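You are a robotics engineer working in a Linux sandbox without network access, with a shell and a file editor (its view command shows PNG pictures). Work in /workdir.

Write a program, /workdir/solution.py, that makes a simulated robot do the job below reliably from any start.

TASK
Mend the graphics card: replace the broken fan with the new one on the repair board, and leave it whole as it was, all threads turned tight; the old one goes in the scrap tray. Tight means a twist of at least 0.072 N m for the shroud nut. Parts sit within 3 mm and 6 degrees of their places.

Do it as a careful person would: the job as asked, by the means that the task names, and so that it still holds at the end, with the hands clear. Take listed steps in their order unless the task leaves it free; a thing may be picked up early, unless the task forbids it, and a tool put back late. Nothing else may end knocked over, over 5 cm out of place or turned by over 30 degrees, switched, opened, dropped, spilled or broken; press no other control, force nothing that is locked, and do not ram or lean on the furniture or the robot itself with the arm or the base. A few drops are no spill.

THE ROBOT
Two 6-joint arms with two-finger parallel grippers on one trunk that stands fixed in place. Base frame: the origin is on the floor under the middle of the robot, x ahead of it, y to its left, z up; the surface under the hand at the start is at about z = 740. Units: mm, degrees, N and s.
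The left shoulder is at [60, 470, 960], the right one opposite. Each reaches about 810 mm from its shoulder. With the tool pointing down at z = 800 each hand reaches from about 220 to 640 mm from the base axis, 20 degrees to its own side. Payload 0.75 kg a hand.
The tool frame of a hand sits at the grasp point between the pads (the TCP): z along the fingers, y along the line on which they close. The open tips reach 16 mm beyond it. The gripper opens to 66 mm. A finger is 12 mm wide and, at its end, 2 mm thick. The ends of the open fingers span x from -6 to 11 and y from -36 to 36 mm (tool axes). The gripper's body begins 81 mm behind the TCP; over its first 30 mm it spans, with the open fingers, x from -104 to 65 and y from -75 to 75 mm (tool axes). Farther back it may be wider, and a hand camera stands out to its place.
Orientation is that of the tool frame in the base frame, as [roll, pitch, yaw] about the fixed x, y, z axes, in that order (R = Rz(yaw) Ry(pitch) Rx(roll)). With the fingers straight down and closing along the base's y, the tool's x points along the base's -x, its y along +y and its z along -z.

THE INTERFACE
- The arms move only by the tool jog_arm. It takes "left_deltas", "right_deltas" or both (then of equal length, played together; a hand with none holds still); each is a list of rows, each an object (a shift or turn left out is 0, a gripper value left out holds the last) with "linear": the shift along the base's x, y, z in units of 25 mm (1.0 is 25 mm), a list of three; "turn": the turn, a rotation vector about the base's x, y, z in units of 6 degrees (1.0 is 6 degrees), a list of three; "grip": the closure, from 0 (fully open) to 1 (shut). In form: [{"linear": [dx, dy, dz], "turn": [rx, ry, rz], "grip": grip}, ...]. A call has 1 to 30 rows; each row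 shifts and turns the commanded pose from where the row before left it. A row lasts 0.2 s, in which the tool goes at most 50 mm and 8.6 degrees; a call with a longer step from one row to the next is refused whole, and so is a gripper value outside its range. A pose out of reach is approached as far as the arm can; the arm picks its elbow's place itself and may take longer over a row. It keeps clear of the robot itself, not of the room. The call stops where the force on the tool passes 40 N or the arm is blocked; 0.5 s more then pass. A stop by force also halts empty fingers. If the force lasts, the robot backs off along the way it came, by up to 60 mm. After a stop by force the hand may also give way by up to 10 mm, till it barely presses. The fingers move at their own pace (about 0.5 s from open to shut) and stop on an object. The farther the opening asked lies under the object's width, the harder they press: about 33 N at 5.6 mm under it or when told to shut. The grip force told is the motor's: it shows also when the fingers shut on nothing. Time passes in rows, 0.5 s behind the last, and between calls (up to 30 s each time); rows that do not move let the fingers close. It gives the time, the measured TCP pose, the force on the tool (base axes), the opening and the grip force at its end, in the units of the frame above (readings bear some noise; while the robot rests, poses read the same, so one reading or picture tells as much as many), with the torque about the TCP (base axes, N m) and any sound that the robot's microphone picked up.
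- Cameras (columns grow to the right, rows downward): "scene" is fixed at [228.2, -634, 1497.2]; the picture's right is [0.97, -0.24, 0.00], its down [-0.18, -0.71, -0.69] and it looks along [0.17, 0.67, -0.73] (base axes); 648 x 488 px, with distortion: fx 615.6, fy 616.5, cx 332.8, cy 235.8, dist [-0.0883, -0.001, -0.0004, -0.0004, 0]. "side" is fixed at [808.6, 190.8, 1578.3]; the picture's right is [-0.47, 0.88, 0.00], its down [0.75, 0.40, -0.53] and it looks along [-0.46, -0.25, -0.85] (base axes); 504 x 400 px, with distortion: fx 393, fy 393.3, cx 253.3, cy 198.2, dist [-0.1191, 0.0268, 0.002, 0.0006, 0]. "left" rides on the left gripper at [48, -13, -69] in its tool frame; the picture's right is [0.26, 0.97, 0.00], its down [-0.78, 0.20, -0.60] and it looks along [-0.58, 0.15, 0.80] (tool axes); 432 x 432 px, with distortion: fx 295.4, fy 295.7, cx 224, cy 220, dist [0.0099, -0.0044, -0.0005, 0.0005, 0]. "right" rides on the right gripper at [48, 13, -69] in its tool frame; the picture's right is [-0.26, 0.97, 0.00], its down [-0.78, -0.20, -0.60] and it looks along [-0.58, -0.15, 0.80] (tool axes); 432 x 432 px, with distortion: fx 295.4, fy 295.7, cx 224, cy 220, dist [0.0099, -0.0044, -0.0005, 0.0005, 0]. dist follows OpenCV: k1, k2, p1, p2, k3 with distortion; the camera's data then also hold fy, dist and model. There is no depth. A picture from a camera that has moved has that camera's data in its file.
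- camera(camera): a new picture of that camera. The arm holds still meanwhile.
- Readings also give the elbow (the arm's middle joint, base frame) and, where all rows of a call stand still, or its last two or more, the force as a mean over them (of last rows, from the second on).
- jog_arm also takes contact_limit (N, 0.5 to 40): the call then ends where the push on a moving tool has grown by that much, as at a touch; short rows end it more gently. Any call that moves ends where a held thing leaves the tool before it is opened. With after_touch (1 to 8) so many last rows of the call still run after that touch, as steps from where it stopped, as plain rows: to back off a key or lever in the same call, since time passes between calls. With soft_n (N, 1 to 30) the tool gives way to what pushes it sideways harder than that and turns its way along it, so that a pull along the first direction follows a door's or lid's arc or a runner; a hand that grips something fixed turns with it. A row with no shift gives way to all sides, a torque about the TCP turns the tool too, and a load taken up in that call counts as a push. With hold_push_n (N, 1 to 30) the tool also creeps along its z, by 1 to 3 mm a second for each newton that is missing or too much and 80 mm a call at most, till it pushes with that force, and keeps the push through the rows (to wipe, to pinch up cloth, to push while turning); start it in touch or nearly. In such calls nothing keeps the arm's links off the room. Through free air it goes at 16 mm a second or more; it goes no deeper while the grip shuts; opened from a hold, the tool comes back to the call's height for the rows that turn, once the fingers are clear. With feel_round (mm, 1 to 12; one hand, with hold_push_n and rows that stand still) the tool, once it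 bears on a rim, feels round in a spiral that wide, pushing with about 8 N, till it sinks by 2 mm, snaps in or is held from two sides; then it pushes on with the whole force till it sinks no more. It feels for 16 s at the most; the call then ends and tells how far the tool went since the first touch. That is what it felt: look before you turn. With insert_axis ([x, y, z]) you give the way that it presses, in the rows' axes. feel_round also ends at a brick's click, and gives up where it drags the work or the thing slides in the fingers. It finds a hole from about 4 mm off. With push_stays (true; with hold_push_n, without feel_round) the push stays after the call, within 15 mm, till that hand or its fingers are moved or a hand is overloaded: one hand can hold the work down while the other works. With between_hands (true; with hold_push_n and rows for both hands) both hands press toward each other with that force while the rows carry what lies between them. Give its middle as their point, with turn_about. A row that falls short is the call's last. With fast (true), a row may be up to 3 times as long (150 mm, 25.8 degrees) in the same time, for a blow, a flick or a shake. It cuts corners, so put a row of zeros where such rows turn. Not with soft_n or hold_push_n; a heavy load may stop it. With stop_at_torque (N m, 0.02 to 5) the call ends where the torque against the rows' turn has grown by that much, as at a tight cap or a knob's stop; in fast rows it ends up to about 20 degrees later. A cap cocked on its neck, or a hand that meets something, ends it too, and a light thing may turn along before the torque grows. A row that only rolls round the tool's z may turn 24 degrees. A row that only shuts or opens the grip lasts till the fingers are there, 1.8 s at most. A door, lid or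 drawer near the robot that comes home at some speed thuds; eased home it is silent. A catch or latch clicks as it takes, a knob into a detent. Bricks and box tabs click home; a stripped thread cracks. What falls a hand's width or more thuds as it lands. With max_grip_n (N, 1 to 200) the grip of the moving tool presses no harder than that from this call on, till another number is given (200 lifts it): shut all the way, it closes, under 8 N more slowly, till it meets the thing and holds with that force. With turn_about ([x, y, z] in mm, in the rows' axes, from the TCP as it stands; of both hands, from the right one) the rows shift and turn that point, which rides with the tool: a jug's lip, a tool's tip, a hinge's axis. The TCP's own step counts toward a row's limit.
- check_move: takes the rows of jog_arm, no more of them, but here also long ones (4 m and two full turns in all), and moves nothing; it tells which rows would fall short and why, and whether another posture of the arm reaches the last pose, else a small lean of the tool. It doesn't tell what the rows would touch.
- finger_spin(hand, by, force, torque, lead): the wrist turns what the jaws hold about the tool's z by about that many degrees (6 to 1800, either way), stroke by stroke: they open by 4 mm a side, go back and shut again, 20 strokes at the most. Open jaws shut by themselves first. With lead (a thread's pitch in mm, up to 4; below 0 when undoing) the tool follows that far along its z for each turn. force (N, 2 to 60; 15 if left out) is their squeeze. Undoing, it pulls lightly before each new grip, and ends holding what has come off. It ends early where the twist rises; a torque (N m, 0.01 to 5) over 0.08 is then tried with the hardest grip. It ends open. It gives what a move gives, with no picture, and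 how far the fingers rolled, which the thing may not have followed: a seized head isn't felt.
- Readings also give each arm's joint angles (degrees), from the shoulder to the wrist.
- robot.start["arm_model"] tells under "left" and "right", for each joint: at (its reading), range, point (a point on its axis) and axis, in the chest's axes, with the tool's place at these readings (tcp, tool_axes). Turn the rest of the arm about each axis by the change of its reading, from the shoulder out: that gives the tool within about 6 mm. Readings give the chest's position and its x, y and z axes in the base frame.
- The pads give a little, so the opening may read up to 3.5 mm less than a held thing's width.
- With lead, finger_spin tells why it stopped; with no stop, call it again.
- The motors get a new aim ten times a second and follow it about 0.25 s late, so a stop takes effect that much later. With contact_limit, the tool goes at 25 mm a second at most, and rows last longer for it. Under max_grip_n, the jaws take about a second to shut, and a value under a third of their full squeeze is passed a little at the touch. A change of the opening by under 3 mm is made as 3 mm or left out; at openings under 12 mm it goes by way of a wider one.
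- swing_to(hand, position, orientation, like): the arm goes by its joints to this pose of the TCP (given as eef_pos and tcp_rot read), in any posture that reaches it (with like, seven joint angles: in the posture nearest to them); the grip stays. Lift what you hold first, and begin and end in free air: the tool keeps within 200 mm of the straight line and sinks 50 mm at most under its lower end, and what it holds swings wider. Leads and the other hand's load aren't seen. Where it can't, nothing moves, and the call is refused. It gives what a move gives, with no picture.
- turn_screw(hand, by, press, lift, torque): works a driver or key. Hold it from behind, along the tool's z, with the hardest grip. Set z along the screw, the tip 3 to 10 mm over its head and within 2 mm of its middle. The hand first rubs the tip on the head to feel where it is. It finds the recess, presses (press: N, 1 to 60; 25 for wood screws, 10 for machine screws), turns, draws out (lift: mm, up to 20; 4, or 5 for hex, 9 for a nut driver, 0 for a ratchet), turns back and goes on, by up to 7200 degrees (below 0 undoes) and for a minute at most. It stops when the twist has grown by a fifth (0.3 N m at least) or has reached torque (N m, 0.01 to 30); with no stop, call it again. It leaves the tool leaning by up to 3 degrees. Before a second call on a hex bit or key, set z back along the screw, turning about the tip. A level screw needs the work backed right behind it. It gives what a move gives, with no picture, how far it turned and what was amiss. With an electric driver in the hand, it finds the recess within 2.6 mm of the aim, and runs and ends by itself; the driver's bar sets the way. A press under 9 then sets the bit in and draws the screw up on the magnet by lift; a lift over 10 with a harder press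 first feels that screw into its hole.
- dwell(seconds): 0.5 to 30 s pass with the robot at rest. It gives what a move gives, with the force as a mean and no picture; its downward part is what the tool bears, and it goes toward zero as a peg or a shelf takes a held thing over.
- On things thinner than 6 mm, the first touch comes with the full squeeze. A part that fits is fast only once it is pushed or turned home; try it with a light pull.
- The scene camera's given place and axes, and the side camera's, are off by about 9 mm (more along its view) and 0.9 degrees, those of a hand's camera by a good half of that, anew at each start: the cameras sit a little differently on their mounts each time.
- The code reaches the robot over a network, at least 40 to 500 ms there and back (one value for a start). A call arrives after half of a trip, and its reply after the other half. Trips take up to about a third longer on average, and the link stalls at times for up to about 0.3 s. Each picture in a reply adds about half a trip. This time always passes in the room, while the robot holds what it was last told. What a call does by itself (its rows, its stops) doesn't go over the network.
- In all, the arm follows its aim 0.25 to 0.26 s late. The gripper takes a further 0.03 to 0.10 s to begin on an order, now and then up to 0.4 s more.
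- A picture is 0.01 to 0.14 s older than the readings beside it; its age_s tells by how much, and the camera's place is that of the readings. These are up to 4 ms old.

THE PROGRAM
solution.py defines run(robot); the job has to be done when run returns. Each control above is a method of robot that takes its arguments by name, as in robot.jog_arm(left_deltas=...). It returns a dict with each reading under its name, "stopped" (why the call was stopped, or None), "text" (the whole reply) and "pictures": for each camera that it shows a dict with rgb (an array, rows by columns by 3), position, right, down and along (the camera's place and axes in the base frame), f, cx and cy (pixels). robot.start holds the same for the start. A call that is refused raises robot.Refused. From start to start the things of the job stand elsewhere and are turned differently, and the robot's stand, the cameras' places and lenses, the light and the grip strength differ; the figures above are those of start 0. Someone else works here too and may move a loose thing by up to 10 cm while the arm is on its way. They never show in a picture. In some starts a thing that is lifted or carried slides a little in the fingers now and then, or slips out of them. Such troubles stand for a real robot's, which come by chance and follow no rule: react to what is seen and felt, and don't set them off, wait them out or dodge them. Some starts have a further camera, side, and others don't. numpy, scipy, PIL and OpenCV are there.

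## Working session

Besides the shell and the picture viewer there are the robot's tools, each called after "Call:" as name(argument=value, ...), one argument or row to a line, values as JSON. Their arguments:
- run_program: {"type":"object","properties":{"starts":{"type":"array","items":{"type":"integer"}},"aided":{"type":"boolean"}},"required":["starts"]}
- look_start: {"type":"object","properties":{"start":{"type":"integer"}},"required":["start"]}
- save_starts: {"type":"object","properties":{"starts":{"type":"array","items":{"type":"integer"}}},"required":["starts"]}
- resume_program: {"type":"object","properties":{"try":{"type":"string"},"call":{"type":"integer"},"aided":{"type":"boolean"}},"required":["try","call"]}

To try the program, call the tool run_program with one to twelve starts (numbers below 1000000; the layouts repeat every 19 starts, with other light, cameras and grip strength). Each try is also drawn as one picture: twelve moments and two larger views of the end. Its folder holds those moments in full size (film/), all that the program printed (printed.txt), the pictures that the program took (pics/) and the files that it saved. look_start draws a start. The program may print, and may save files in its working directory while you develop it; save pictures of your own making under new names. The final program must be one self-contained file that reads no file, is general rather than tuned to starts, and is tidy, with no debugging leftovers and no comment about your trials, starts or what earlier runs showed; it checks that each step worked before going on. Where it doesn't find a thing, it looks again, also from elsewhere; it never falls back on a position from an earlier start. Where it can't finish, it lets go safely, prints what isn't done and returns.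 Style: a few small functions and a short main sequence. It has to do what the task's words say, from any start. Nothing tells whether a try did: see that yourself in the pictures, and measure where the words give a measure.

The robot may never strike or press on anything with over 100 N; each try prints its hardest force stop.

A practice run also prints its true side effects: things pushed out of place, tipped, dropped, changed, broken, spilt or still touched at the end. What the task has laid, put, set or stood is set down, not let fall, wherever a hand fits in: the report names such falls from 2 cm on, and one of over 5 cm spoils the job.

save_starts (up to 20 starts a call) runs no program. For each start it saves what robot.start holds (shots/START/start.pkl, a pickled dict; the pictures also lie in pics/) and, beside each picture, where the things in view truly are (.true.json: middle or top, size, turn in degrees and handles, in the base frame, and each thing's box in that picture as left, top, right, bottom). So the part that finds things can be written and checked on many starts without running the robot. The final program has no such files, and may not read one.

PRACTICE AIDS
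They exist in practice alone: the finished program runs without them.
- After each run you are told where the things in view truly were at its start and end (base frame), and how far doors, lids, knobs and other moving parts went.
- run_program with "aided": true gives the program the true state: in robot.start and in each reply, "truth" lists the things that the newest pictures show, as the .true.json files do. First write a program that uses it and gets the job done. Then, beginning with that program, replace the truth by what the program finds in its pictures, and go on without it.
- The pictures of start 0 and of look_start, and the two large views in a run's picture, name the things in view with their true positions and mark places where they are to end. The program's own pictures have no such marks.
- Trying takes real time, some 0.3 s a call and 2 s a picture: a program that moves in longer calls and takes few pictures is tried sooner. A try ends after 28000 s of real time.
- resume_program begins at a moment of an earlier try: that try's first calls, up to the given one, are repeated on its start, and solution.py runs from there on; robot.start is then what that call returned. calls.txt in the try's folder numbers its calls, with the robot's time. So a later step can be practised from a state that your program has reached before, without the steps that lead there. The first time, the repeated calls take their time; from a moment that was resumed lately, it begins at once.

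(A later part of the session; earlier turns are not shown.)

```bash
cd /workdir && wc -l dev/core.py dev/job.py && cat dev/core.py
```

```text
  679 dev/core.py
  489 dev/job.py
 1168 total
from itertools import product

import cv2
import numpy as np
from numpy.linalg import inv, norm
from scipy.linalg import eigh
from scipy.ndimage import gaussian_filter1d, map_coordinates, maximum_filter1d
from scipy.spatial.transform import Rotation


class Mishap(Exception):
    """A step did not go as it was meant to."""


# ---------------------------------------------------------------- poses

def pose(place=(0, 0, 0), turn=(0, 0, 0)):
    """A 4 x 4 pose from a place and a rotation vector in degrees."""
    T = np.eye(4)
    T[:3, :3] = cv2.Rodrigues(np.radians(np.array(turn, float)))[0]
    T[:3, 3] = place
    return T


def turn_of(R):
    return Rotation.from_matrix(R[:3, :3]).as_rotvec(degrees=True)


def gap(goal, T):
    """The shift and the turn that take pose T to the goal."""
    return np.r_[goal[:3, 3] - T[:3, 3], turn_of(goal[:3, :3] @ T[:3, :3].T)]


def carry(T, points):
    return np.asarray(points, float) @ T[:3, :3].T + T[:3, 3]


def raised(T, height):
    return pose((0, 0, height)) @ T


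def flat(place=(0, 0, 0), yaw=0):
    return pose(place, (0, 0, yaw))


def downward(place, yaw=0, lean=0):
    """The tool pointing down; a lean takes the wrist to the camera's side."""
    return flat(place, yaw) @ pose(turn=(0, 180 - lean, 0))


def heading(T):
    return np.degrees(np.arctan2(-T[0, 1], T[1, 1]))


def wrapped(angle, period=360):
    return (angle + period / 2) % period - period / 2


def tilt(T):
    return np.degrees(np.arccos(np.clip(T[2, 2], -1, 1)))


def between(A, B, turn, share):
    """The pose part way from A to B, on a way that changes the heading by turn."""
    end = flat(yaw=-turn) @ B
    T = flat(yaw=turn * share) @ pose(turn=gap(end, A)[3:] * share) @ A
    T[:3, 3] = A[:3, 3] + (B[:3, 3] - A[:3, 3]) * share
    return T


# ---------------------------------------------------------------- outlines
# An outline has a row for each sample: point, direction along the edge, direction out of the thing.

def line(a, b, out, step=2.5):
    a, b = np.array(a, float), np.array(b, float)
    count = max(2, int(norm(b - a) / step))
    share = (np.arange(count)[:, None] + 0.5) / count
    return np.c_[a + (b - a) * share, np.tile(np.r_[(b - a) / norm(b - a), out], (count, 1))]


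def ring(middle, radius, sign=1, count=40):
    angle = np.arange(count) * 2 * np.pi / count
    out = np.c_[np.cos(angle), np.sin(angle), 0 * angle]
    return np.c_[np.array(middle) + radius * out, np.cross((0, 0, 1), out), sign * out]


def rectangle(x, y, z, corner):
    return np.vstack([line((s * x, corner - y, z), (s * x, y - corner, z), (s, 0, 0)) for s in (-1, 1)]
                     + [line((corner - x, s * y, z), (x - corner, s * y, z), (0, s, 0)) for s in (-1, 1)])


def hexagon(middle, radius):
    corners = ring(middle, radius, count=6)[:, :3]
    return np.vstack([line(0.85 * a + 0.15 * b, 0.15 * a + 0.85 * b, (a + b) / 2 - middle, 0.8)
                      for a, b in zip(corners, np.roll(corners, 1, 0))])


def facing(outline, eye):
    """Which samples have their wall turned to the eye."""
    sight = eye - outline[:, :3]
    return (sight * outline[:, 6:]).sum(1) > 0.03 * norm(sight, axis=1)


def silhouette(outline, eye, depth):
    """The outline of an upright prism: walls that face the eye end at their foot."""
    seen = outline.copy()
    seen[facing(outline, eye), 2] -= depth
    return seen


def barrel(radius, end, angles):
    """The sides and the far end of a strip on a cylinder, which runs along y from the origin."""
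    arc = radius * np.c_[np.sin(np.radians(angles)), 0 * angles, np.cos(np.radians(angles))]
    rim = arc + (0, end, 0)
    return np.vstack([line(arc[i], rim[i], (s, 0, 0), 1) for i, s in ((0, -1), (-1, 1))]
                     + [line(a, b, (0, np.sign(end), 0), 1) for a, b in zip(rim, rim[1:])])


def moved(outline, shift):
    return outline + np.r_[shift, np.zeros(6)]


def finger_outline(width):
    edges = []
    for s in (-1, 1):
        y = s * width / 2
        edges += [line((8.7, y + s * 3.1, 14.2), (15.9, y + s * 17.5, -20), (1, s, 1), 1.5),
                  line((-1.9, y + s * 0.15, 13.4), (-21.2, y + s * 5.5, -40), (-1, -s, 0), 2),
                  line((7, y, 16.1), (0.4, y - s * 0.1, 15.9), (0, 0, 1), 0.8)]
    return [("dark", np.vstack(edges))]


def finger_bodies(width):
    corners = np.array([(8.3, 0, 16), (8.3, 2.4, 16), (-1, 0, 16), (-1, 2.4, 16), (20, 5.5, -40),
                        (20, 26, -40), (-21, 5.5, -40), (-27, 7, -56), (-27, 30, -56), (16, 7, -56)])
    return [(corners + (0, width / 2, 0)) * (1, s, 1) for s in (-1, 1)]


def hand_points(width):
    """Points that need room: along the fingers, under the body and the camera, and on the line of sight."""
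    fingers = [np.linspace(body[:4], body[[4, 5, 7, 8]], 14).reshape(-1, 3) for body in finger_bodies(width)]
    x, y = np.mgrid[-112:69:10, -30:31:10].reshape(2, -1)
    sight = np.linspace((14, 0, 14), (52, 0, -60), 14)
    return np.vstack(fingers + [np.c_[x, y, np.interp(x, (-112, 68), (-73, -56))], sight])


# ---------------------------------------------------------------- pictures

BOARD_BLUE = np.float32([0.8, 1, 1.11])   # the repair board's red, green and blue, over its green


def balanced(rgb):
    """A picture without its colour cast, which shows in the blue of the board."""
    blue = rgb[..., 2] - rgb[..., 0]
    bluest = np.percentile(blue, 99)
    board = np.median(rgb[blue >= min(0.6 * bluest, bluest)], 0).clip(1)
    return rgb * (BOARD_BLUE * board[1] / board).clip(0.8, 1.2)


class Picture:
    """A camera's picture, with the means to fit outlines to its edges."""

    def __init__(self, data):
        self.rgb = balanced(data["rgb"].astype(np.float32))
        self.focal = np.array([data["f"], data.get("fy", data["f"])])
        self.centre = np.array([data["cx"], data["cy"]])
        self.dist = np.array(data.get("dist", np.zeros(5)), float)
        self.given = pose(data["position"], turn_of(np.c_[data["right"], data["down"], data["along"]]))
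        self.hidden = np.zeros(self.rgb.shape[:2], np.uint8)
        r, g, b = np.moveaxis(self.rgb, 2, 0)
        self.layers = {"red": r - g, "cool": g - r, "warm": r - b, "pale": r, "steel": np.minimum(r - b, g - r + 30),
                       "drab": -np.abs(r - b - 25), "dark": -12 * np.sqrt(np.maximum(np.maximum(r, g), b))}

    def project(self, points):
        """Pixels of points that are given in the camera's frame."""
        k1, k2, p1, p2, k3 = self.dist
        x, y = (points[:, :2] / np.maximum(points[:, 2:], 1)).T
        rr = np.minimum(x * x + y * y, 2)
        radial = 1 + rr * (k1 + rr * (k2 + rr * k3))
        return np.c_[x * radial + 2 * p1 * x * y + p2 * (rr + 2 * x * x),
                     y * radial + 2 * p2 * x * y + p1 * (rr + 2 * y * y)] * self.focal + self.centre

    def hide(self, view, body, windows=()):
        """Leaves out what lies behind a convex body, but for the windows in it."""
        cover = np.zeros_like(self.hidden)
        for points, value in [(body, 1)] + [(window, 0) for window in windows]:
            hull = cv2.convexHull(self.project(carry(view, points)).clip(-3000, 3000).astype(np.int32))
            cv2.fillConvexPoly(cover, hull, value)
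            cv2.polylines(cover, [hull], True, 1, 6)
        self.hidden |= cover

    def shows(self, pixels):
        cell = np.round(pixels).astype(int)
        within = cell.clip(4, np.array(self.hidden.shape[::-1]) - 5)
        return (cell == within).all(1) & (self.hidden[within[:, 1], within[:, 0]] == 0)

    def sample(self, layer, view, points):
        """A layer's values at those of the points that show."""
        pixels = self.project(carry(view, points))
        return map_coordinates(self.layers[layer], pixels[self.shows(pixels)].T[::-1], order=1)

    def trace(self, view, outline):
        """Pixels and outward normals of an outline."""
        pixels, along, out = (self.project(carry(view, outline[:, :3] + 0.2 * step))
                              for step in (0, outline[:, 3:6], outline[:, 6:]))
        normals = (along - pixels)[:, ::-1] * (1, -1)
        normals *= np.sign((normals * (out - pixels)).sum(1, keepdims=True))
        return pixels, normals / (norm(normals, axis=1, keepdims=True) + 1e-9)

    def edges(self, layer, pixels, normals, reach):
        """How far along each normal the layer falls off; NaN where it doesn't."""
        steps = np.arange(-reach - 2, reach + 2.1, 0.5)
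        probes = pixels[:, None] + steps[:, None] * normals[:, None]
        aside = normals[:, None, ::-1] * (1, -1)
        profile = sum(map_coordinates(self.layers[layer], (probes + k * aside).T[::-1], order=1, mode="nearest")
                      for k in (-1, 0, 1)).T / 3
        fall = -2 * gaussian_filter1d(profile, 1.4, axis=1, order=1)
        before, here, after = fall[:, 3:-5], fall[:, 4:-4], fall[:, 5:-3]
        peaks = here * ((here >= before) & (here >= after) & (here > 4)) * np.exp(-0.5 * (steps[4:-4] / reach) ** 2)
        best = np.arange(len(pixels)), peaks.argmax(1)
        bend = np.minimum(before[best] - 2 * here[best] + after[best], -1e-6)
        offset = steps[4:-4][best[1]] + 0.25 * (before[best] - after[best]) / bend
        return np.where(peaks[best] > 0, offset, np.nan)

    def match(self, view, shape, reach):
        """The visible samples of a shape, with the edge pixels found for them and their normals."""
        found = [np.zeros((0, 7))]
        for layer, outline in shape(inv(view)[:3, 3]):
            pixels, normals = self.trace(view, outline)
            seen = self.shows(pixels)
            if seen.any():
                offset = self.edges(layer, pixels[seen], normals[seen], reach)
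                found.append(np.c_[outline[seen, :3], pixels[seen] + offset[:, None] * normals[seen], normals[seen]])
        return np.vstack(found)

    def miss(self, view, found):
        return ((found[:, 3:5] - self.project(carry(view, found[:, :3]))) * found[:, 5:]).sum(1)

    def weakest(self, view, shape):
        """The share of a shape's edges that show, across the direction in which it is least."""
        found = self.match(view, shape, 2)
        normals, hit = found[:, 5:], np.abs(self.miss(view, found)) < 1
        return eigh(normals[hit].T @ normals[hit], normals.T @ normals + np.eye(2) / 2)[0][0]


def fit(sights, guess, spread, reach, start=None):
    """Refines parameters, known as guess with covariance spread, until shapes lie on their edges.

    A sight is (picture, view, shape): view(x) is the shape's pose in the camera's frame, and
    shape(eye) gives its outlines. Returns the parameters, their covariance, and for how many
    samples, and what share of those in view, an edge lies within a pixel.
    """
    x, prior = np.array(guess if start is None else start, float), inv(spread)
    for reach in [r for r in (20, 14, 10, 7, 5, 3.5, 2.5, 2) if r <= reach]:
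        found = [picture.match(view(x), shape, reach) for picture, view, shape in sights]

        def misses(values):
            return np.concatenate([picture.miss(view(values), f) for (picture, view, _), f in zip(sights, found)])

        miss = misses(x)
        known = np.isfinite(miss)
        slope = np.stack([(miss - misses(x + step))[known] / 0.01 for step in np.eye(len(x)) * 0.01], 1)
        change = np.zeros(len(x))
        for scale in reach / np.array([1, 2, 3, 3.5, 3.5]):
            weight = (1 + ((miss[known] - slope @ change) / scale) ** 2) ** -2 / (reach / 2) ** 2
            information = slope.T @ (slope * weight[:, None]) + prior
            change = np.linalg.solve(information, slope.T @ (weight * miss[known]) - prior @ (x - guess))
        x = x + change
    hits = int((np.abs(misses(x)) < 1).sum())
    return x, inv(information), hits, hits / max(len(miss), 1)


def best_start(sight, guess, spread, count=600):
    """Of many parameters drawn around the guess, those that put the shape most nearly on edges."""
    picture, view, shape = sight
    draws = np.random.default_rng(0).multivariate_normal(guess, spread, count)
    scores = np.zeros(count)
    for layer, outline in shape(inv(view(guess))[:3, 3]):
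        smooth = cv2.GaussianBlur(picture.layers[layer], (0, 0), 3)
        slope = np.dstack(np.gradient(smooth)[::-1])
        for i, x in enumerate(draws):
            pixels, normals = picture.trace(view(x), outline)
            seen = picture.shows(pixels)
            columns, rows = np.round(pixels[seen]).astype(int).T
            scores[i] += (-(slope[rows, columns] * normals[seen]).sum(1)).clip(0, 8).sum()
    return draws[np.argsort(-scores)[:6]]


def search(sights, guess, spread):
    """A fit from the best of several starts, for a guess that is only rough."""
    fits = [fit(sights, guess, spread, 14, start) for start in best_start(sights[0], guess, spread)]
    return max(fits, key=lambda result: result[2])


# ---------------------------------------------------------------- things

STUDS = np.array([(0, 69, 0), (0, -69, 0)])


class Thing:
    """A part or the tray. Its frame lies under its middle; its pose is given in the card's frame.

    Each kind has a size, and a shape: for an eye's place, its outlines, each with the picture
    layer in which it stands out.
    """

    symmetry = 180     # the least turn after which it is the same again
    grips = [(0, 0)]   # the turns and shifts of the hand with which it can be taken
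    depth = 3          # how far above its foot the fingertips take it
    squeeze = 20       # the most that the fingers press it, N
    sure = 0.8         # the share of its outline that has to show where it lies free
    windows = ()       # openings through which the camera sees

    def __init__(self, name, seat=None):
        self.name, self.seat, self.pose, self.lost = name, seat, None, False

    @property
    def blocks(self):
        """The room that it takes up, as boxes: the middle's x and y, then the size."""
        return [(0, 0, *self.size)]

    @property
    def opening(self):
        return min(self.size[0] + 12, 66)

    @property
    def corners(self):
        return np.array([(x, y, z) for x in (-0.5, 0.5) for y in (-0.5, 0.5) for z in (0, 1)]) * self.size

    @property
    def seated(self):
        return self.pose is not None and self.seat is not None and not self.lost and self.sits(self.pose)

    def sits(self, T):
        """Whether a pose is that of its seat."""
        off = gap(T, self.seat)
        return norm(off[:2]) < 3 and off[2] < 1.5 and tilt(T) < 4

    def refit(self, picture, view, start, spread):
        """Its pose near start, and the share of its outline that the picture shows there."""
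        sights = [(picture, lambda x: view @ start @ pose(x[:3], x[3:]), self.shape)]
        guess, spread = np.zeros(6), np.diag(spread) ** 2
        x, _, hits, share = fit(sights, guess, spread, 5)
        if share < self.sure:
            farther = search(sights, guess, spread)
< truncated lines 350-373 >
...    best = scores.max(0)
        for _ in range(4):
            cell = np.unravel_index(best.argmax(), best.shape)
            yield flat((xs[cell], ys[cell], level), wrapped(yaws[scores[:, cell[0], cell[1]].argmax()], self.symmetry))
            best[np.hypot(xs - xs[cell], ys - ys[cell]) < self.size[0] / 2] = 0


class Card(Thing):
    """The card in its brackets, known by its contacts and by the posts under its studs."""

    size = np.array([82, 190, 49])
    blocks = [(-4, 0, 72, 170, 12), (0, 0, 54, 172, 26)] + [(x, y, 10, 10, 49) for x, y, _ in STUDS] \
        + [(0, y, 82, 25, 16) for y in (-82.5, 82.5)]

    def shape(self, eye):
        contacts = moved(rectangle(2.9, 43.9, 0, 0.5), (-37.2, -2.5, 11.7))
        return [("warm", np.vstack([contacts] + [hexagon(stud + (0, 0, 38.5), 4.68) for stud in STUDS]))]


class Tray(Thing):
    size = np.array([110, 130, 25])

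    def shape(self, eye):
        return [("warm", silhouette(rectangle(55, 65, 25, 8), eye, 25))]


class Shroud(Thing):
    size, sure = np.array([58, 156, 13]), 0.9
    rise = 10.5   # how far above its seat it meets its studs
    grips = [(0, shift) for shift in range(-30, 31, 10)]
    windows = [ring((0, y, 12), 22)[:, :3] for y in (-31, 31)]

    def shape(self, eye):
        outline = np.vstack([rectangle(29.05, 78.1, 13, 4)] + [ring((0, y, 13), 22.85, -1) for y in (-31, 31)])
        return [("red", outline[~facing(outline, eye)])]


class Fan(Thing):
    size, symmetry, sure, rise = np.array([50, 50, 12]), 90, 0.72, 5.5
    grips = [(turn, 0) for turn in range(0, 360, 90)]
    frame, hub = "dark", "pale"

    def shape(self, eye):
        return [(self.frame, silhouette(rectangle(25, 25, 12, 4), eye, 12)),
                ("dark", np.vstack([ring((x, y, 12), 2.15, count=12) for x in (-20, 20) for y in (-20, 20)])),
                (self.hub, ring((0, 0, 11.65), 7.6, count=32))]


class BrokenFan(Fan):
    frame, hub, depth = "drab", "warm", 4


class Nut(Thing):
    size, symmetry, sure, rise, depth, squeeze = np.array([16, 16, 20]), 1, 0.58, 3.5, 8, 200
    grips = [(turn, 0) for turn in range(0, 360, 30)]
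    turns = 0   # by which it has been run down its thread

    def sits(self, T):
        off = gap(T, self.seat)
        return norm(off[:2]) < 4.5 and off[2] < 3

    def shape(self, eye):
        foot = ring((0, 0, 0), 6.35)
        return [("steel", ring((0, 0, 20), 8.16)), ("cool", foot[facing(foot, eye)])]


class ToppledNut(Thing):
    """A nut on its side, with its head towards -y."""

    size, symmetry, sure, depth = np.array([16, 20, 16]), 360, 0.77, 2.5
    grips = [(0, -5), (180, 5), (90, 0), (-90, 0)]
    upright = pose((0, 10, 8), (90, 0, 0))   # the nut's own frame

    def shape(self, eye):
        middle, half = np.degrees(np.arctan2(eye[0], eye[2])) / 2, np.linspace(-1, 1, 5)
        bright = np.vstack([barrel(8.1, -9.85, middle + 80 * half), barrel(6.05, 9.85, middle + 65 * half)])
        return [("steel", moved(bright, (0, 0, 8)))]


# ---------------------------------------------------------------- arms

JOINTS = [0, 1, 3, 4, 5, 6]
FRICTION = np.array([0.13, 0.8, 0.37, 0.14, 0.16, 0.1])   # degrees by which each joint trails its command
SMALLEST = np.array([0.04, 0.08, 0.07, 0.1, 0.1, 0.15])   # degrees below which a joint is left alone
STIFFNESS = np.array([1.0, 2.3, 2.7, 0.6, 1.3, 0.2])      # N m per degree
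ROLL = 165                                                # degrees that the wrist rolls either way
WORK_AREA = np.array([360, 0, 748])                       # the middle of what lies before the robot, base frame
OFFSETS = np.array([1.2, 0.8, 0.8, 2.5, 2.5, 5.0])        # degrees by which each joint's reading may be off
TRUNK = (186, 838)                                        # x and z of the corner of the trunk's foot, with a margin
TIPS = np.array([3.3, 0, 16])                             # the middle between the fingertips, tool frame
BODY = np.array([(-104, 25, -140), (-104, 25, -81), (-45, 75, -81), (45, 75, -81), (65, 25, -81)])
HAND = np.vstack(finger_bodies(66) + [BODY, BODY * (1, -1, 1)])   # the corners of the open hand


class Arm:
    """One arm and its camera. Poses are true poses in the card's frame."""

    def __init__(self, robot, side):
        self.robot, self.side, self.sign = robot, side, 1 if side == "left" else -1
        self.yaw = -90 * self.sign
        self.rest = downward((20, 350 * self.sign, 200), self.yaw)
        model, chest = robot.start["arm_model"][side], np.array(robot.start["chest position"])
        self.at = np.array(model["at"])[JOINTS]
        self.range = np.array(model["range"])[JOINTS]
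        self.points = np.array(model["point"])[JOINTS] + chest
        self.axes = np.array(model["axis"])[JOINTS]
        self.axes /= norm(self.axes, axis=1, keepdims=True)
        self.tcp = pose(model["tcp"] + chest, turn_of(np.array(model["tool_axes"]).T))
        self.errors = np.r_[np.zeros(6), -WORK_AREA, 0]   # joint offsets, then the base's place and yaw
        self.spread = np.diag(np.r_[OFFSETS, 12, 12, 5, 5] ** 2)
        self.friction, self.sag = FRICTION, np.array([0, -1.1, -0.4, 0, 0, 0])
        self.q = self.at
        self.read(robot.start)
        self.command, self.halted = self.reading.copy(), False   # after a halt the command is only roughly known
        self.mount = inv(self.reading) @ Picture(robot.start["pictures"][side]).given
        self.load = self.grasp = None

    def chain(self, q):
        """The tool's pose in the base frame at these joint angles, and its change per degree."""
        T, axes, points = np.eye(4), [], []
        for axis, point, angle in zip(self.axes, self.points, q - self.at):
            axes.append(T[:3, :3] @ axis)
            points.append(carry(T, point))
            joint = pose(point, axis * angle)
            joint[:3, 3] -= joint[:3, :3] @ point
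            T = T @ joint
        T = T @ self.tcp
        return T, np.r_[np.radians(np.cross(axes, T[:3, 3] - points)).T, np.transpose(axes)]

    def solve(self, goal, q):
        """The joint angles, near q, for a pose in the base frame."""
        for _ in range(40):
            T, slope = self.chain(q)
            step = np.linalg.solve(slope.T @ slope + 1e-3 * np.eye(6), slope.T @ gap(goal, T))
            q = (q + step / max(1, np.abs(step).max() / 12)).clip(*self.range.T)
            if np.abs(step).max() < 0.003:
                break
        return q

    def placed(self, errors):
        return flat(errors[6:9], errors[9]) @ self.chain(self.q + errors[:6])[0]

    @property
    def tool(self):
        return self.placed(self.errors)

    @property
    def held(self):
        return self.tool @ self.grasp

    @property
    def view(self):
        return inv(self.tool @ self.mount)

    @property
    def rolled(self):
        """The wrist's roll, clockwise as seen from above."""
        return -self.sign * self.q[5]

    def in_base(self, T):
        return inv(flat(self.errors[6:9], self.errors[9])) @ T

    def anchor(self, T):
        """Makes a flat pose the origin of the arm's frame."""
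        base = inv(T) @ flat(self.errors[6:9], self.errors[9])
        self.errors[6:] = *base[:3, 3], heading(base)

    def angles_for(self, goal, near):
        return self.solve(self.in_base(goal), near + self.errors[:6]) - self.errors[:6]

    def stretch(self, goal):
        """The share of its easy reach that a pose takes; one at the trunk or past the wrist's roll is beyond it."""
        T = self.in_base(goal)
        x, y, z = carry(T, (0, 0, -200)) - self.points[1]
        at_trunk = (carry(T, HAND)[:, ::2] < TRUNK).all(1).any()
        return norm((x, y, z)) / 584 + at_trunk + (abs(wrapped(np.degrees(np.arctan2(y, x)) - heading(T))) > ROLL)

    def read(self, reply):
        self.reply, before = reply, self.q
        turn = Rotation.from_euler("xyz", reply[self.side + "_tcp_rot"], degrees=True)
        self.reading = pose(reply[self.side + "_eef_pos"], turn.as_rotvec(degrees=True))
        self.q = self.solve(self.reading, np.array(reply[self.side + "_joint angles"])[JOINTS])
        self.width, self.twist = reply[self.side + "_width"], reply[self.side + "_wrist_torque"][2]
        self.spread[:6, :6] += np.diag(np.minimum(0.03 + 0.01 * np.abs(self.q - before), 0.15) ** 2)

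    def jog(self, rows, **options):
        for first in range(0, len(rows), 30):
            self.read(self.robot.jog_arm(**{self.side + "_deltas": rows[first:first + 30]}, **options))
            if self.reply["stopped"] or "out of reach" in self.reply["text"]:
                self.command, self.halted = self.chain(self.q + self.sag)[0], True
                break

    def swing(self, goal):
        """A move by the joints, after which the commanded pose is known exactly."""
        q = self.angles_for(goal, self.at * (1, 1, 1, 1, 1, 0)) + self.sag
        self.command, self.halted = self.chain(q)[0], False
        turn = Rotation.from_matrix(self.command[:3, :3]).as_euler("xyz", degrees=True)
        self.read(self.robot.swing_to(hand=self.side, position=list(self.command[:3, 3]), orientation=list(turn),
                                      like=list(np.insert(q, 2, 0))))

    def rows_to(self, q, longest=48):
        """The rows that take the command to these joint angles."""
        goal = self.chain(q)[0]
        step, self.command = gap(goal, self.command), goal
        count = int(max(norm(step[:3]) / longest, norm(step[3:]) / 8.4)) + 1
        return [{"linear": list(step[:3] / 25 / count), "turn": list(step[3:] / 6 / count)} for _ in range(count)]

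    def steer(self, goal, step=30, free=True):
        """One straight move, with each joint's command leading it by what its friction takes."""
        start, q, rows = self.tool, self.q, []
        turn = self.rolled - wrapped(self.rolled - heading(goal) + heading(start))
        count = int(max(norm(gap(goal, start)[:3]) / step, abs(turn) / 7.5, norm(goal[:3, 2] - start[:3, 2]) * 10)) + 1
        for i in range(1, count + 1):
            onward = self.angles_for(between(start, goal, turn, i / count), q)
            way = np.clip((onward - q) * count / SMALLEST, -1, 1)
            if i == 1:
                rows += self.rows_to(q + self.sag + 0.7 * way * self.friction)
            q = onward
            rows += self.rows_to(q + self.sag + way * self.friction)
        self.jog(rows)
        if free and not self.reply["stopped"]:
            short = (q - self.q).clip(-1, 1) * (np.abs(way) == 1)
            self.sag += short * (0.7 if count > 3 else 0.35)
            self.friction = (self.friction + 0.12 * short * way).clip(0.6 * FRICTION, 1.6 * FRICTION)

    def go(self, goal, within, step=30):
        """Steers through free air until the tool is that near its goal."""
        sag, lasting = self.sag.copy(), []
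        for attempt in range(14):
            self.steer(goal, step)
            miss = gap(goal, self.tool)
            lasting = lasting[-2:] + [miss[:3]]
            if self.reply["stopped"] or attempt > 2 and (np.dot(lasting, miss[:3]) > (within + 3) ** 2).all():
                self.sag = sag
                raise Mishap(f"the {self.side} arm was held up")
            if max(norm(miss[:2]), abs(miss[2]) / 2, norm(miss[3:])) < within * (1 + attempt / 8):
                return
        self.sag = sag

    def lean_on(self, force):
        """Leaves the joints where they are, pressing down with this force (pulling, below 0)."""
        torque = np.degrees(self.chain(self.q)[1][2]) / 1000 * -force
        self.jog(self.rows_to(self.q + self.sag + torque / STIFFNESS, 3))

    def roll_to(self, angle, step=23.5, **options):
        """Rolls the wrist, and tells whether a rising twist ended that."""
        turn = angle - self.rolled
        count = int(abs(turn) / step) + 1
        rows = [{"turn": list(self.command[:3, 2] * turn / 6 / count)}] * count
        self.command = self.command @ pose(turn=(0, 0, turn))
        self.jog(rows, **options)
        if self.reply["stopped"] and "torque" not in self.reply["stopped"]:
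            raise Mishap(f"the {self.side} wrist was stopped: {self.reply['stopped']}")
        return bool(self.reply["stopped"])

    def open(self, width, **options):
        self.jog([{"grip": float(np.clip(1 - width / 66, 0, 1))}], **options)

    def unroll(self):
        self.roll_to(wrapped(self.rolled + heading(self.tool) - self.yaw))

    def picture(self):
        """A new picture, from which the load's pose in the hand is corrected; fingers and load are left out of it."""
        picture = Picture(self.robot.camera(camera=self.side)["pictures"][self.side])
        for body in finger_bodies(self.width):
            picture.hide(inv(self.mount), body)
        if self.load:
            slide = self.load.size[0] / 11
            grasp, share = self.load.refit(picture, inv(self.mount), self.grasp, (0.7, slide, slide, 2 * slide, 1, 1.5))
            if share > 0.6 * self.load.sure:
                self.grasp = grasp
            picture.hide(inv(self.mount) @ self.grasp, self.load.corners, self.load.windows)
        return picture

    def calibrate(self):
        """Finds how the camera sits on its mount, from the fingers at two openings."""
        sights, given = [], self.mount
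        for width in (38, 66):
            self.open(width)
            outline = finger_outline(self.width)
            picture = Picture(self.robot.camera(camera=self.side)["pictures"][self.side])
            sights.insert(0, (picture, lambda x: inv(given @ pose(x[:3], x[3:])), lambda eye, o=outline: o))
        x, _, _, share = search(sights, np.zeros(6), np.diag([4, 4, 8, 0.5, 0.5, 0.5]) ** 2)
        self.mount = given @ pose(x[:3], x[3:])
        return share

    def locate(self, picture, marks):
        """Corrects the arm's errors from a picture of things that are fixed in the card's frame."""
        sights = [(picture, lambda x, T=mark.pose: inv(self.placed(x) @ self.mount) @ T, mark.shape) for mark in marks]
        self.spread[6:, 6:] += np.diag([0.3, 0.3, 0.1, 0.15]) ** 2
        result = fit(sights, self.errors, self.spread, 7)
        if result[3] < 0.6:
            result = max(result, search(sights, self.errors, self.spread), key=lambda r: r[2])
        if result[2] > 30 and result[3] > 0.5:
            self.errors, self.spread = result[:2]
            return True
        return False

    def bring(self, goal, within, step=30):
        """Takes the load to a pose."""
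        self.go(goal @ inv(self.grasp), within, step)
        if not self.holds(self.load):
            raise Mishap(f"the {self.load.name} left the fingers")

    def holds(self, thing):
        return abs(self.width - thing.size[0]) < 4.5

    def grip(self, thing, turn=0, shift=0, lean=0):
        """The tool's pose in the frame of a thing that it holds."""
        tips = (0, shift, thing.depth + 4.7 * abs(np.sin(np.radians(lean))))
        return flat(yaw=turn) @ downward(tips, self.yaw, lean) @ pose(-TIPS)
```

```bash
cd /workdir && cat dev/job.py; cat dev/mk.sh
```

```text
# ---------------------------------------------------------------- the job

BOARD = np.array([(-130, -320), (170, 320)])   # the repair board's corners, about the card in its brackets
STUD_TOP = 48.3                                # the studs' height over the board
THREAD = 6                                     # turns from the start of a stud's thread to the shroud
TWIST = 0.1                                    # N m to which a nut is tightened


class Job:
    """The things on the repair board, and what the two arms do with them, one arm at a time."""

    def __init__(self, robot):
        self.robot = robot
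        self.arms = [Arm(robot, "left"), Arm(robot, "right")]
        self.card, self.tray, self.shroud = Card("card"), Tray("scrap tray"), Shroud("shroud", flat((0, 0, 28)))
        self.good, self.old, self.new = self.fans = [Fan("good fan"), BrokenFan("broken fan"), Fan("new fan")]
        self.nuts = [Nut(side + " nut", raised(flat(stud), 46)) for side, stud in zip(("left", "right"), STUDS)]
        self.toppled = ToppledNut("toppled nut")
        self.card.pose = np.eye(4)

    def others(self, thing):
        things = [self.card, self.tray, self.shroud] + self.fans + self.nuts
        return [other for other in things if other is not thing and other.pose is not None and not other.lost]

    @property
    def marks(self):
        """The things that show where the card is."""
        seated = [thing for thing in [self.shroud] + self.fans if thing.seated and thing is not self.arm.load]
        return [self.shroud] if self.shroud in seated else [self.card] + seated

    # -------- finding room

    def headroom(self, points, margin, thing):
        """How far points are above whatever else than the thing stands under them, or within a margin."""
        least = np.inf
        for other in self.others(thing):
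            local = carry(inv(other.pose), points)
            for x, y, *size in other.blocks:
                near = (np.abs(local[:, :2] - (x, y)) < np.array(size[:2]) / 2 + margin).all(1)
                least = min(least, local[near, 2].min(initial=np.inf) - size[2])
        return least

    def cramped(self, tool, thing):
        """0 where the hand, opened for the thing, has plenty of room, up to 3 where it has none."""
        return sum(self.headroom(carry(tool, hand_points(thing.opening)), margin, thing) < 0 for margin in (0, 2, 4))

    def choose(self, thing, goals, most):
        """The arm, turn, shift and lean that best take a thing and bring it to the goals, if any do."""
        best, least = None, np.inf
        for arm, (turn, shift), lean in product(self.arms, thing.grips, range(0, most + 1, 4)):
            tool = thing.pose @ arm.grip(thing, turn, shift, lean)
            later = arm.grip(thing, wrapped(turn, thing.symmetry), shift, lean)
            stretch = max(arm.stretch(T) for T in [tool] + [goal @ later for goal in goals])
            if stretch <= 1:
                askew = lean + abs(shift) / 2 + abs(wrapped(heading(tool) - arm.yaw)) / 3
                cost = 100 * self.cramped(tool, thing) + askew + stretch
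                if cost < least:
                    best, least = (arm, turn, shift, lean), cost
        return best

    def free_spot(self, thing, turn, holds):
        """A pose on the board, near the thing and not close to the trunk, at which each arm can hold it."""
        places = np.mgrid[BOARD[0, 0]:BOARD[1, 0]:5, BOARD[0, 1]:BOARD[1, 1]:5].reshape(2, -1).T
        half = carry(flat(yaw=turn), thing.corners)[:, :2].max(0)
        room = np.where(((places - half > BOARD[0] + 5) & (places + half < BOARD[1] - 5)).all(1), 22.0, 0)
        for other in self.others(thing):
            corners = carry(other.pose, other.corners)[:, :2]
            room = np.minimum(room, np.maximum(corners.min(0) - places - half, places - half - corners.max(0)).max(1))
        ahead = places[:, 0] + self.arm.in_base(self.card.pose)[0, 3]
        cost = norm(places - thing.pose[:2, 3], axis=1) + (340 - ahead).clip(0) - 30 * room
        for place in places[room > 6][np.argsort(cost[room > 6])]:
            spot = flat((*place, 0), turn)
            if all(arm.stretch(spot @ grip) < 0.99 and not self.cramped(spot @ grip, thing) for arm, grip in holds):
                return spot
        raise Mishap(f"no room for the {thing.name}")

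    # -------- getting about and looking

    def use(self, arm):
        if arm is not self.arm:
            self.withdraw()
            self.arm = arm

    def rise(self):
        arm = self.arm
        arm.go(raised(arm.tool, max(95 - arm.tool[2, 3], 0)), 5, 10)
        if arm.halted:
            arm.swing(raised(arm.tool, 10))
        arm.unroll()

    def look(self):
        return self.arm.locate(self.arm.picture(), self.marks)

    def look_at(self, place, height):
        """A picture of a place from above, or from as near to there as the arm gets."""
        arm = self.arm
        above = downward((place[0], place[1] + arm.sign * (0.3 * height - 25), height), arm.yaw)
        above[0, 3] += max(255 - arm.in_base(above)[0, 3], 0)
        way = [between(above, arm.rest, 0, share) for share in np.linspace(0, 1, 40)]
        arm.go(next((T for T in way if arm.stretch(T) <= 1), arm.rest), 5, 40)
        return arm.picture()

    def sightings(self, things, picture, levels):
        """The poses at which the picture shows something with the outline of one of these things."""
        view, seen = self.arm.view, []
        for other in self.others(things[0]):
            if other in self.fans + self.nuts:
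                picture.hide(view @ other.pose, other.corners)
        for thing, level in product(things, levels):
            for guess in thing.spot(picture, view, level):
                T, share = thing.refit(picture, view, guess, (3, 3, 3, 2, 2, 3))
                seen.append((share / thing.sure, thing, T))
        return [(thing, T) for clarity, thing, T in sorted(seen, key=lambda s: -s[0]) if clarity > 0.8]

    def find(self, things, near, levels=(0,), only=None):
        """Looks for one of these things around a place and then all over the board, and makes sure from close by."""
        places = [(near[0], near[1] + y) for y in (0, 90, -90)]
        places += sorted([(20, y) for y in range(-260, 261, 130)], key=lambda place: abs(place[1] - near[1]))
        for place in places:
            aside = self.arm.in_base(flat((*place, 0)))[1, 3] + 50 * self.arm.sign
            self.use(only or self.arms[int(aside < 0)])
            self.arm.open(66)
            for thing, guess in self.sightings(things, self.look_at(place, 200), levels):
                picture = self.look_at(guess[:2, 3], guess[2, 3] + 100 + thing.size.max() / 3)
                T, share = thing.refit(picture, self.arm.view, guess, (4, 4, 3, 2, 2, 3))
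                if share > 0.9 * thing.sure:
                    thing.pose, thing.lost = T, False
                    return thing
        raise Mishap(f"the {things[0].name} is nowhere to be seen")

    def sees(self, thing, spread):
        """Whether a new picture shows the thing near its pose, which is then corrected."""
        picture = self.arm.picture()
        self.arm.locate(picture, self.marks)
        T, share = thing.refit(picture, self.arm.view, thing.pose, spread)
        if share > thing.sure - 0.27:
            thing.pose = T
        return thing.pose is T

    def confirm(self, thing, spread):
        thing.lost = not self.sees(thing, spread)
        if thing.lost:
            raise Mishap(f"the {thing.name} is not where it was")

    def regain(self, thing):
        """Finds a lost thing, on the board or on the card; a nut that has toppled is stood up."""
        forms = [thing, self.toppled] if thing in self.nuts else [thing]
        levels = [0] if thing.seat is None else [0, thing.seat[2, 3]]
        for _ in range(3):
            if thing.lost and self.find(forms, thing.pose[:2, 3], levels) is self.toppled:
                thing.pose = self.stand_up(self.toppled)
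        if thing.lost:
            raise Mishap(f"the {thing.name} has toppled")

    def find_card(self, arm):
        """Ties an arm's frame to the card, by the shroud."""
        self.find([self.shroud], (0, 0), [28], arm)
        arm.anchor(flat((*self.shroud.pose[:2, 3], 0), heading(self.shroud.pose)))
        self.shroud.pose = self.shroud.seat
        self.look()
        if not all(arm.locate(self.look_at((0, arm.sign * y), 110), self.marks) for y in (150, 90, 30)):
            raise Mishap("the card does not show clearly")

    def find_broken_fan(self):
        """The broken fan is the one whose hub bears the yellow label."""
        picture = self.look_at((0, self.arm.sign * 30), 110)
        seats = [flat((0, y, 26)) for y in (-31, 31)]
        hubs = [picture.sample("warm", self.arm.view @ seat, ring((0, 0, 11.65), 4.5)[:, :3]).mean() for seat in seats]
        if not abs(hubs[0] - hubs[1]) > 25:
            raise Mishap("neither fan shows as the broken one")
        self.good.seat = self.good.pose = seats[int(np.argmin(hubs))]
        self.new.seat = self.old.seat = self.old.pose = seats[int(np.argmax(hubs))]

    # -------- handling

    def pick(self, thing, goals=()):
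        """Takes a thing up, with an arm that can also bring it to the goals."""
        choice = self.choose(thing, goals, 32)
        if not choice:
            raise Mishap(f"the {thing.name} is out of reach")
        arm, turn, shift, lean = choice
        own = wrapped(turn, thing.symmetry)
        thing.pose = thing.pose @ flat(yaw=turn - own)
        self.take(arm, thing, arm.grip(thing, own, shift, lean))

    def pinch(self, thing):
        self.arm.open(0, max_grip_n=thing.squeeze)
        thing.lost = not self.arm.holds(thing)
        if thing.lost:
            raise Mishap(f"the fingers missed the {thing.name}")

    def take(self, arm, thing, grip):
        self.use(arm)
        arm.open(thing.opening)
        for height, within, step, doubt in ((80, 3, 40, 7), (25, 1.5, 10, 3)):
            arm.go(raised(thing.pose @ grip, height), within, step)
            self.confirm(thing, (doubt, doubt, 1.5, 0.7, 0.7, 3))
        arm.go(thing.pose @ grip, 1, 5)
        self.sees(thing, (2, 2, 1.5, 0.7, 0.7, 3))
        arm.lean_on(0)
        self.pinch(thing)
        arm.load, arm.grasp = thing, inv(arm.tool) @ thing.pose
        arm.grasp[1, 3] = 0
        arm.picture()
        depth = carry(inv(arm.grasp), hand_points(arm.width))[:, 2].min()
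        if thing in self.fans and abs(depth - thing.depth) > 2.9:
            self.release()
            raise Mishap(f"the fingers took the {thing.name} too high, or too near what lies under it")
        arm.bring(raised(arm.held, 8), 3, 3)

    def ferry(self, goal):
        """Carries the load to above its goal, clear of all on the way even if it slides, and no higher."""
        arm, thing, start = self.arm, self.arm.load, self.arm.held
        start = flat(start[:3, 3] * (1, 1, 0), heading(start))
        way = [between(start, goal, wrapped(heading(goal) - heading(start)), share) for share in np.linspace(0, 1, 30)]
        foot = np.mgrid[-0.5:0.5:9j, -0.5:0.5:9j, 0:1].reshape(3, -1).T * thing.size
        points = np.vstack([foot, carry(inv(arm.grasp), hand_points(arm.width))])
        tops = [max(T[2, 3] - self.headroom(carry(T, points), 12, thing), 20) for T in way]
        heights = maximum_filter1d(np.round(tops), 3) + 12 + thing.size.max() / 20
        for i, T in enumerate(way):
            T[2, 3] = heights[i]
            if i in (0, len(way) - 1):
                arm.bring(T, 3, 25 if i else 6)
                self.look()
            elif heights[i] > min(heights[i - 1], heights[i + 1]) + 2:
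                arm.bring(T, 4, 25)

    def set_down(self, goal):
        arm = self.arm
        arm.bring(raised(goal, 9), 2, 8)
        self.look()
        arm.steer(raised(goal, -3) @ inv(arm.grasp), 2, free=False)
        self.release()

    def hover(self, goal):
        """Brings the load with care to just above where it meets its pins or studs."""
        arm = self.arm
        arm.bring(raised(goal, arm.load.rise + 4), 1.2, 5)
        self.look()
        arm.bring(raised(goal, arm.load.rise + 2), 0.5, 2)

    def press(self, goal, depth):
        """Lowers the load until it bears on something, and tells the hand's height."""
        self.arm.steer(raised(goal, -depth) @ inv(self.arm.grasp), 1.5, free=False)
        self.arm.jog([{}, {}])
        self.look()
        return self.arm.reading[2, 3]

    def seat(self, thing):
        for _ in range(4):
            self.hover(thing.seat)
            self.press(thing.seat, 5)
            if thing.sits(self.arm.held):
                return self.release()
        raise Mishap(f"the {thing.name} does not go home")

    def let_go(self):
        arm, thing = self.arm, self.arm.load
        thing.pose, arm.load = arm.held, None
        arm.lean_on(0)
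        arm.open(thing.opening)
        arm.go(raised(arm.tool, 30), 3, 6)
        return thing

    def release(self):
        """Lets the load go, sees where it lies, and rises."""
        self.confirm(self.let_go(), (0.5, 0.5, 1.5, 2, 2, 2))
        self.rise()

    def park(self, arms=()):
        """Puts the load on the board, turned as it is, where these arms can take it too."""
        thing, turn = self.arm.load, heading(self.arm.held)
        holds = [(self.arm, inv(self.arm.grasp))] + [(arm, flat(yaw=-turn) @ arm.grip(thing)) for arm in arms]
        spot = self.free_spot(thing, turn, holds)
        self.ferry(spot)
        self.set_down(spot)

    def fetch(self, thing, goal):
        """Takes a thing to above its goal; where no arm reaches both, one lays it out for the other."""
        if not self.choose(thing, [goal], 16):
            self.pick(thing)
            self.park(self.arms)
        self.pick(thing, [goal])
        self.ferry(goal)

    def stand_up(self, nut):
        """Lays a toppled nut out, takes it with the hand leaning one way and sets it down leaning the other way."""
        arm = self.arms[int(self.tray.pose[1, 3] > 0)]
        grip = arm.grip(nut, -90 - arm.yaw, -5 * arm.sign, -34)
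        standing = pose((0, 0, 1), (10, 0, 0)) @ inv(nut.upright)
        spot = self.free_spot(nut, 90 - 145 * arm.sign, [(arm, grip), (arm, standing @ grip)])
        self.fetch(nut, spot)
        self.set_down(spot)
        self.take(arm, nut, grip)
        for height in (40, 7):
            arm.bring(raised(spot @ standing, height), 2, 8)
        arm.steer(raised(spot @ standing, -4) @ inv(arm.grasp), 1.5, free=False)
        self.let_go()
        self.rise()
        return spot

    def recover(self):
        """Ends with an empty hand, clear of the work; what it held has to be found anew."""
        arm, thing = self.arm, self.arm.load
        if thing:
            if arm.holds(thing):
                self.park()
            thing.pose, thing.lost, arm.load = arm.held, True, None
        arm.open(arm.width + 14)
        self.rise()

    # -------- turning nuts

    def reach_nut(self, nut):
        self.use(min(self.arms, key=lambda arm: arm.stretch(nut.seat @ arm.grip(nut))))
        self.arm.open(nut.opening)
        for height, within, step in ((110, 2, 40), (85, 1, 10)):
            self.arm.go(downward((*nut.seat[:2, 3], height), self.arm.yaw), within, step)
            if not self.look():
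                raise Mishap("the card is not where it was")

    def take_nut(self, nut, roll, height, press):
        """A new grip on a nut on its stud, with the wrist rolled to an angle."""
        arm = self.arm
        arm.open(nut.opening)
        arm.lean_on(0)
        arm.roll_to(roll)
        arm.go(downward((*nut.seat[:2, 3], np.clip(height, 63, 67)), heading(arm.tool)), 0.9, 4)
        self.pinch(nut)
        arm.lean_on(press)

    def unscrew(self, nut):
        """Turns a nut off its thread and lifts it, without letting go after the last stroke."""
        self.reach_nut(nut)
        arm, home = self.arm, self.arm.rolled
        for stroke in range(8):
            self.take_nut(nut, ROLL, 63 + 0.65 * stroke, 2)
            arm.roll_to(-ROLL if stroke < 7 else home)
            if stroke > 4 and arm.tool[2, 3] > 69.5:
                break
        arm.roll_to(home)
        arm.load, arm.grasp = nut, inv(downward((0, 0, 22), arm.yaw))
        self.lift_off(nut)

    def lift_off(self, nut):
        """Lifts a nut straight up from its stud; if it holds back or the card comes along, it goes back down."""
        arm, start = self.arm, self.arm.tool
        for height in (4, 7, 10):
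            arm.steer(raised(start, height), 2, free=False)
            T, _ = self.shroud.refit(arm.picture(), arm.view, self.shroud.pose, (1, 1, 3, 2, 2, 1))
            lifted = (T - self.shroud.pose)[2] @ (*nut.seat[:2, 3], 0, 1)
            if lifted > 2.5 or arm.tool[2, 3] < start[2, 3] + height - 6 or not arm.holds(nut):
                arm.steer(raised(start, -4), 1.5, free=False)
                self.release()
                raise Mishap(f"the {nut.name} hangs on its thread")

    def start_nut(self, nut):
        """Dabs a nut around the top of its stud until it sinks onto the thread.

        It is first pressed on off the middle. The height that it then seems to have tells by how
        much the camera misjudges its distance, and so its place.
        """
        arm, aside = self.arm, flat((4, 0, 0)) @ nut.seat
        self.hover(aside)
        heights = [self.press(aside, 2.5)]
        sight = carry(arm.held, (0, 0, 15)) - (arm.tool @ arm.mount)[:3, 3]
        error = sight / sight[2] * np.clip(arm.held[2, 3] - STUD_TOP, -4, 2)
        top = flat(error + (*nut.seat[:2, 3], STUD_TOP))
        self.hover(raised(top, -2))
        for dab in range(12):
            goal = top @ flat(0.6 * dab ** 0.5 * np.array([np.cos(2.4 * dab), np.sin(2.4 * dab), 0]))
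            if dab:
                arm.steer(raised(goal, -0.5) @ inv(arm.grasp), 1, free=False)
            heights.append(self.press(goal, 4.5))
            if heights[-1] < max(heights[-3:]) - 1.7 and nut.sits(arm.held):
                return self.release()
        self.lift_off(nut)
        raise Mishap(f"the {nut.name} does not find its thread")

    def tighten(self, nut):
        """Runs a nut down until the twist rises; then a slow turn with a new grip has to meet the full twist."""
        self.reach_nut(nut)
        arm = self.arm
        for stroke in range(12):
            self.take_nut(nut, -ROLL, 67 - 0.55 * stroke, 3)
            snug = arm.roll_to(ROLL - 32, 10, stop_at_torque=0.8 * TWIST)
            nut.turns += (arm.rolled + ROLL) / 360
            if snug:
                break
        arm.open(22)
        arm.open(0)
        tight = arm.holds(nut) and (arm.roll_to(arm.rolled + 30, 2, stop_at_torque=TWIST) or arm.twist > 1.5 * TWIST)
        arm.open(nut.opening)
        self.rise()
        if not tight or nut.turns < THREAD - 1:
            raise Mishap(f"the {nut.name} is not tight")

    # -------- steps

    def prepare(self):
        for arm in self.arms[::-1]:
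            arm.swing(arm.rest)
            if arm.calibrate() < 0.6:
                raise Mishap(f"the {arm.side} camera does not show its fingers")

    def survey(self):
        for arm in self.arms:
            self.find_card(arm)
        self.find_broken_fan()
        self.find([self.tray], (20, -230))
        self.find([self.new], (20, 230))
        for nut in self.nuts:
            nut.pose = nut.seat

    def take_off(self, thing):
        self.regain(thing)
        if thing in self.nuts and thing.seated:
            self.unscrew(thing)
        elif (np.abs(thing.pose[:2, 3]) < (self.card.size + thing.size)[:2] / 2).all():
            self.pick(thing)
        if self.arm.load:
            self.park()

    def in_tray(self, fan):
        return (np.abs((inv(self.tray.pose) @ fan.pose)[:3, 3]) < (30, 40, 9)).all()

    def scrap(self, fan):
        self.regain(self.tray)
        self.regain(fan)
        if not self.in_tray(fan):
            x, y = self.tray.pose[:2, 3]
            self.fetch(fan, flat((x, y + 15 * np.sign(y), 4)))   # from here the fan does not hide the far rim
            self.confirm(self.tray, (7, 7, 1.5, 0.5, 0.5, 4))
            self.set_down(flat((*self.tray.pose[:2, 3], 4)))
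            self.confirm(self.tray, (7, 7, 1.5, 0.5, 0.5, 4))
        if not self.in_tray(fan):
            raise Mishap(f"the {fan.name} is not in the tray")

    def install(self, thing):
        self.regain(thing)
        if not thing.seated:
            self.fetch(thing, thing.seat)
            (self.start_nut if thing in self.nuts else self.seat)(thing)
        if not thing.seated:
            raise Mishap(f"the {thing.name} is not seated")

    def fasten(self, nut):
        self.install(nut)
        self.tighten(nut)

    def withdraw(self):
        """Takes the arm to its rest; what it still holds is first lowered until it bears on something."""
        arm = self.arm
        while arm.load:
            height = arm.tool[2, 3]
            arm.steer(raised(arm.tool, -8), 2, free=False)
            if arm.tool[2, 3] > height - 3:
                self.let_go()
                self.rise()
        arm.go(arm.rest, 10, 40)

    def persist(self, step, *things):
        """Does a step, anew after each mishap."""
        for attempt in range(6):
            try:
                if attempt:
                    self.recover()
                step(*things)
                return True
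            except (Mishap, self.robot.Refused) as mishap:
                print(mishap)
        return False


def run(robot):
    job = Job(robot)
    left, right = job.nuts
    steps = [(job.prepare,), (job.survey,), (job.take_off, left), (job.take_off, right), (job.take_off, job.shroud),
             (job.scrap, job.old), (job.install, job.new), (job.install, job.shroud),
             (job.fasten, left), (job.fasten, right)]
    stuck = False
    for step, *things in steps:
        if stuck or not job.persist(step, *things):
            print("not done:", step.__name__.replace("_", " "), *(thing.name for thing in things))
            stuck = stuck or not job.persist(job.recover) or step != job.fasten
    job.persist(job.withdraw)
#!/bin/bash
# usage: mk.sh ["RESUME=('020_start9',3)" ...]
cd /workdir; (cat dev/core.py dev/job.py; for a in "$@"; do echo "$a"; done; cat dev/dbg.py) > solution.py; python3 -m py_compile solution.py && python3 -m pyflakes solution.py 2>/dev/null | head
```

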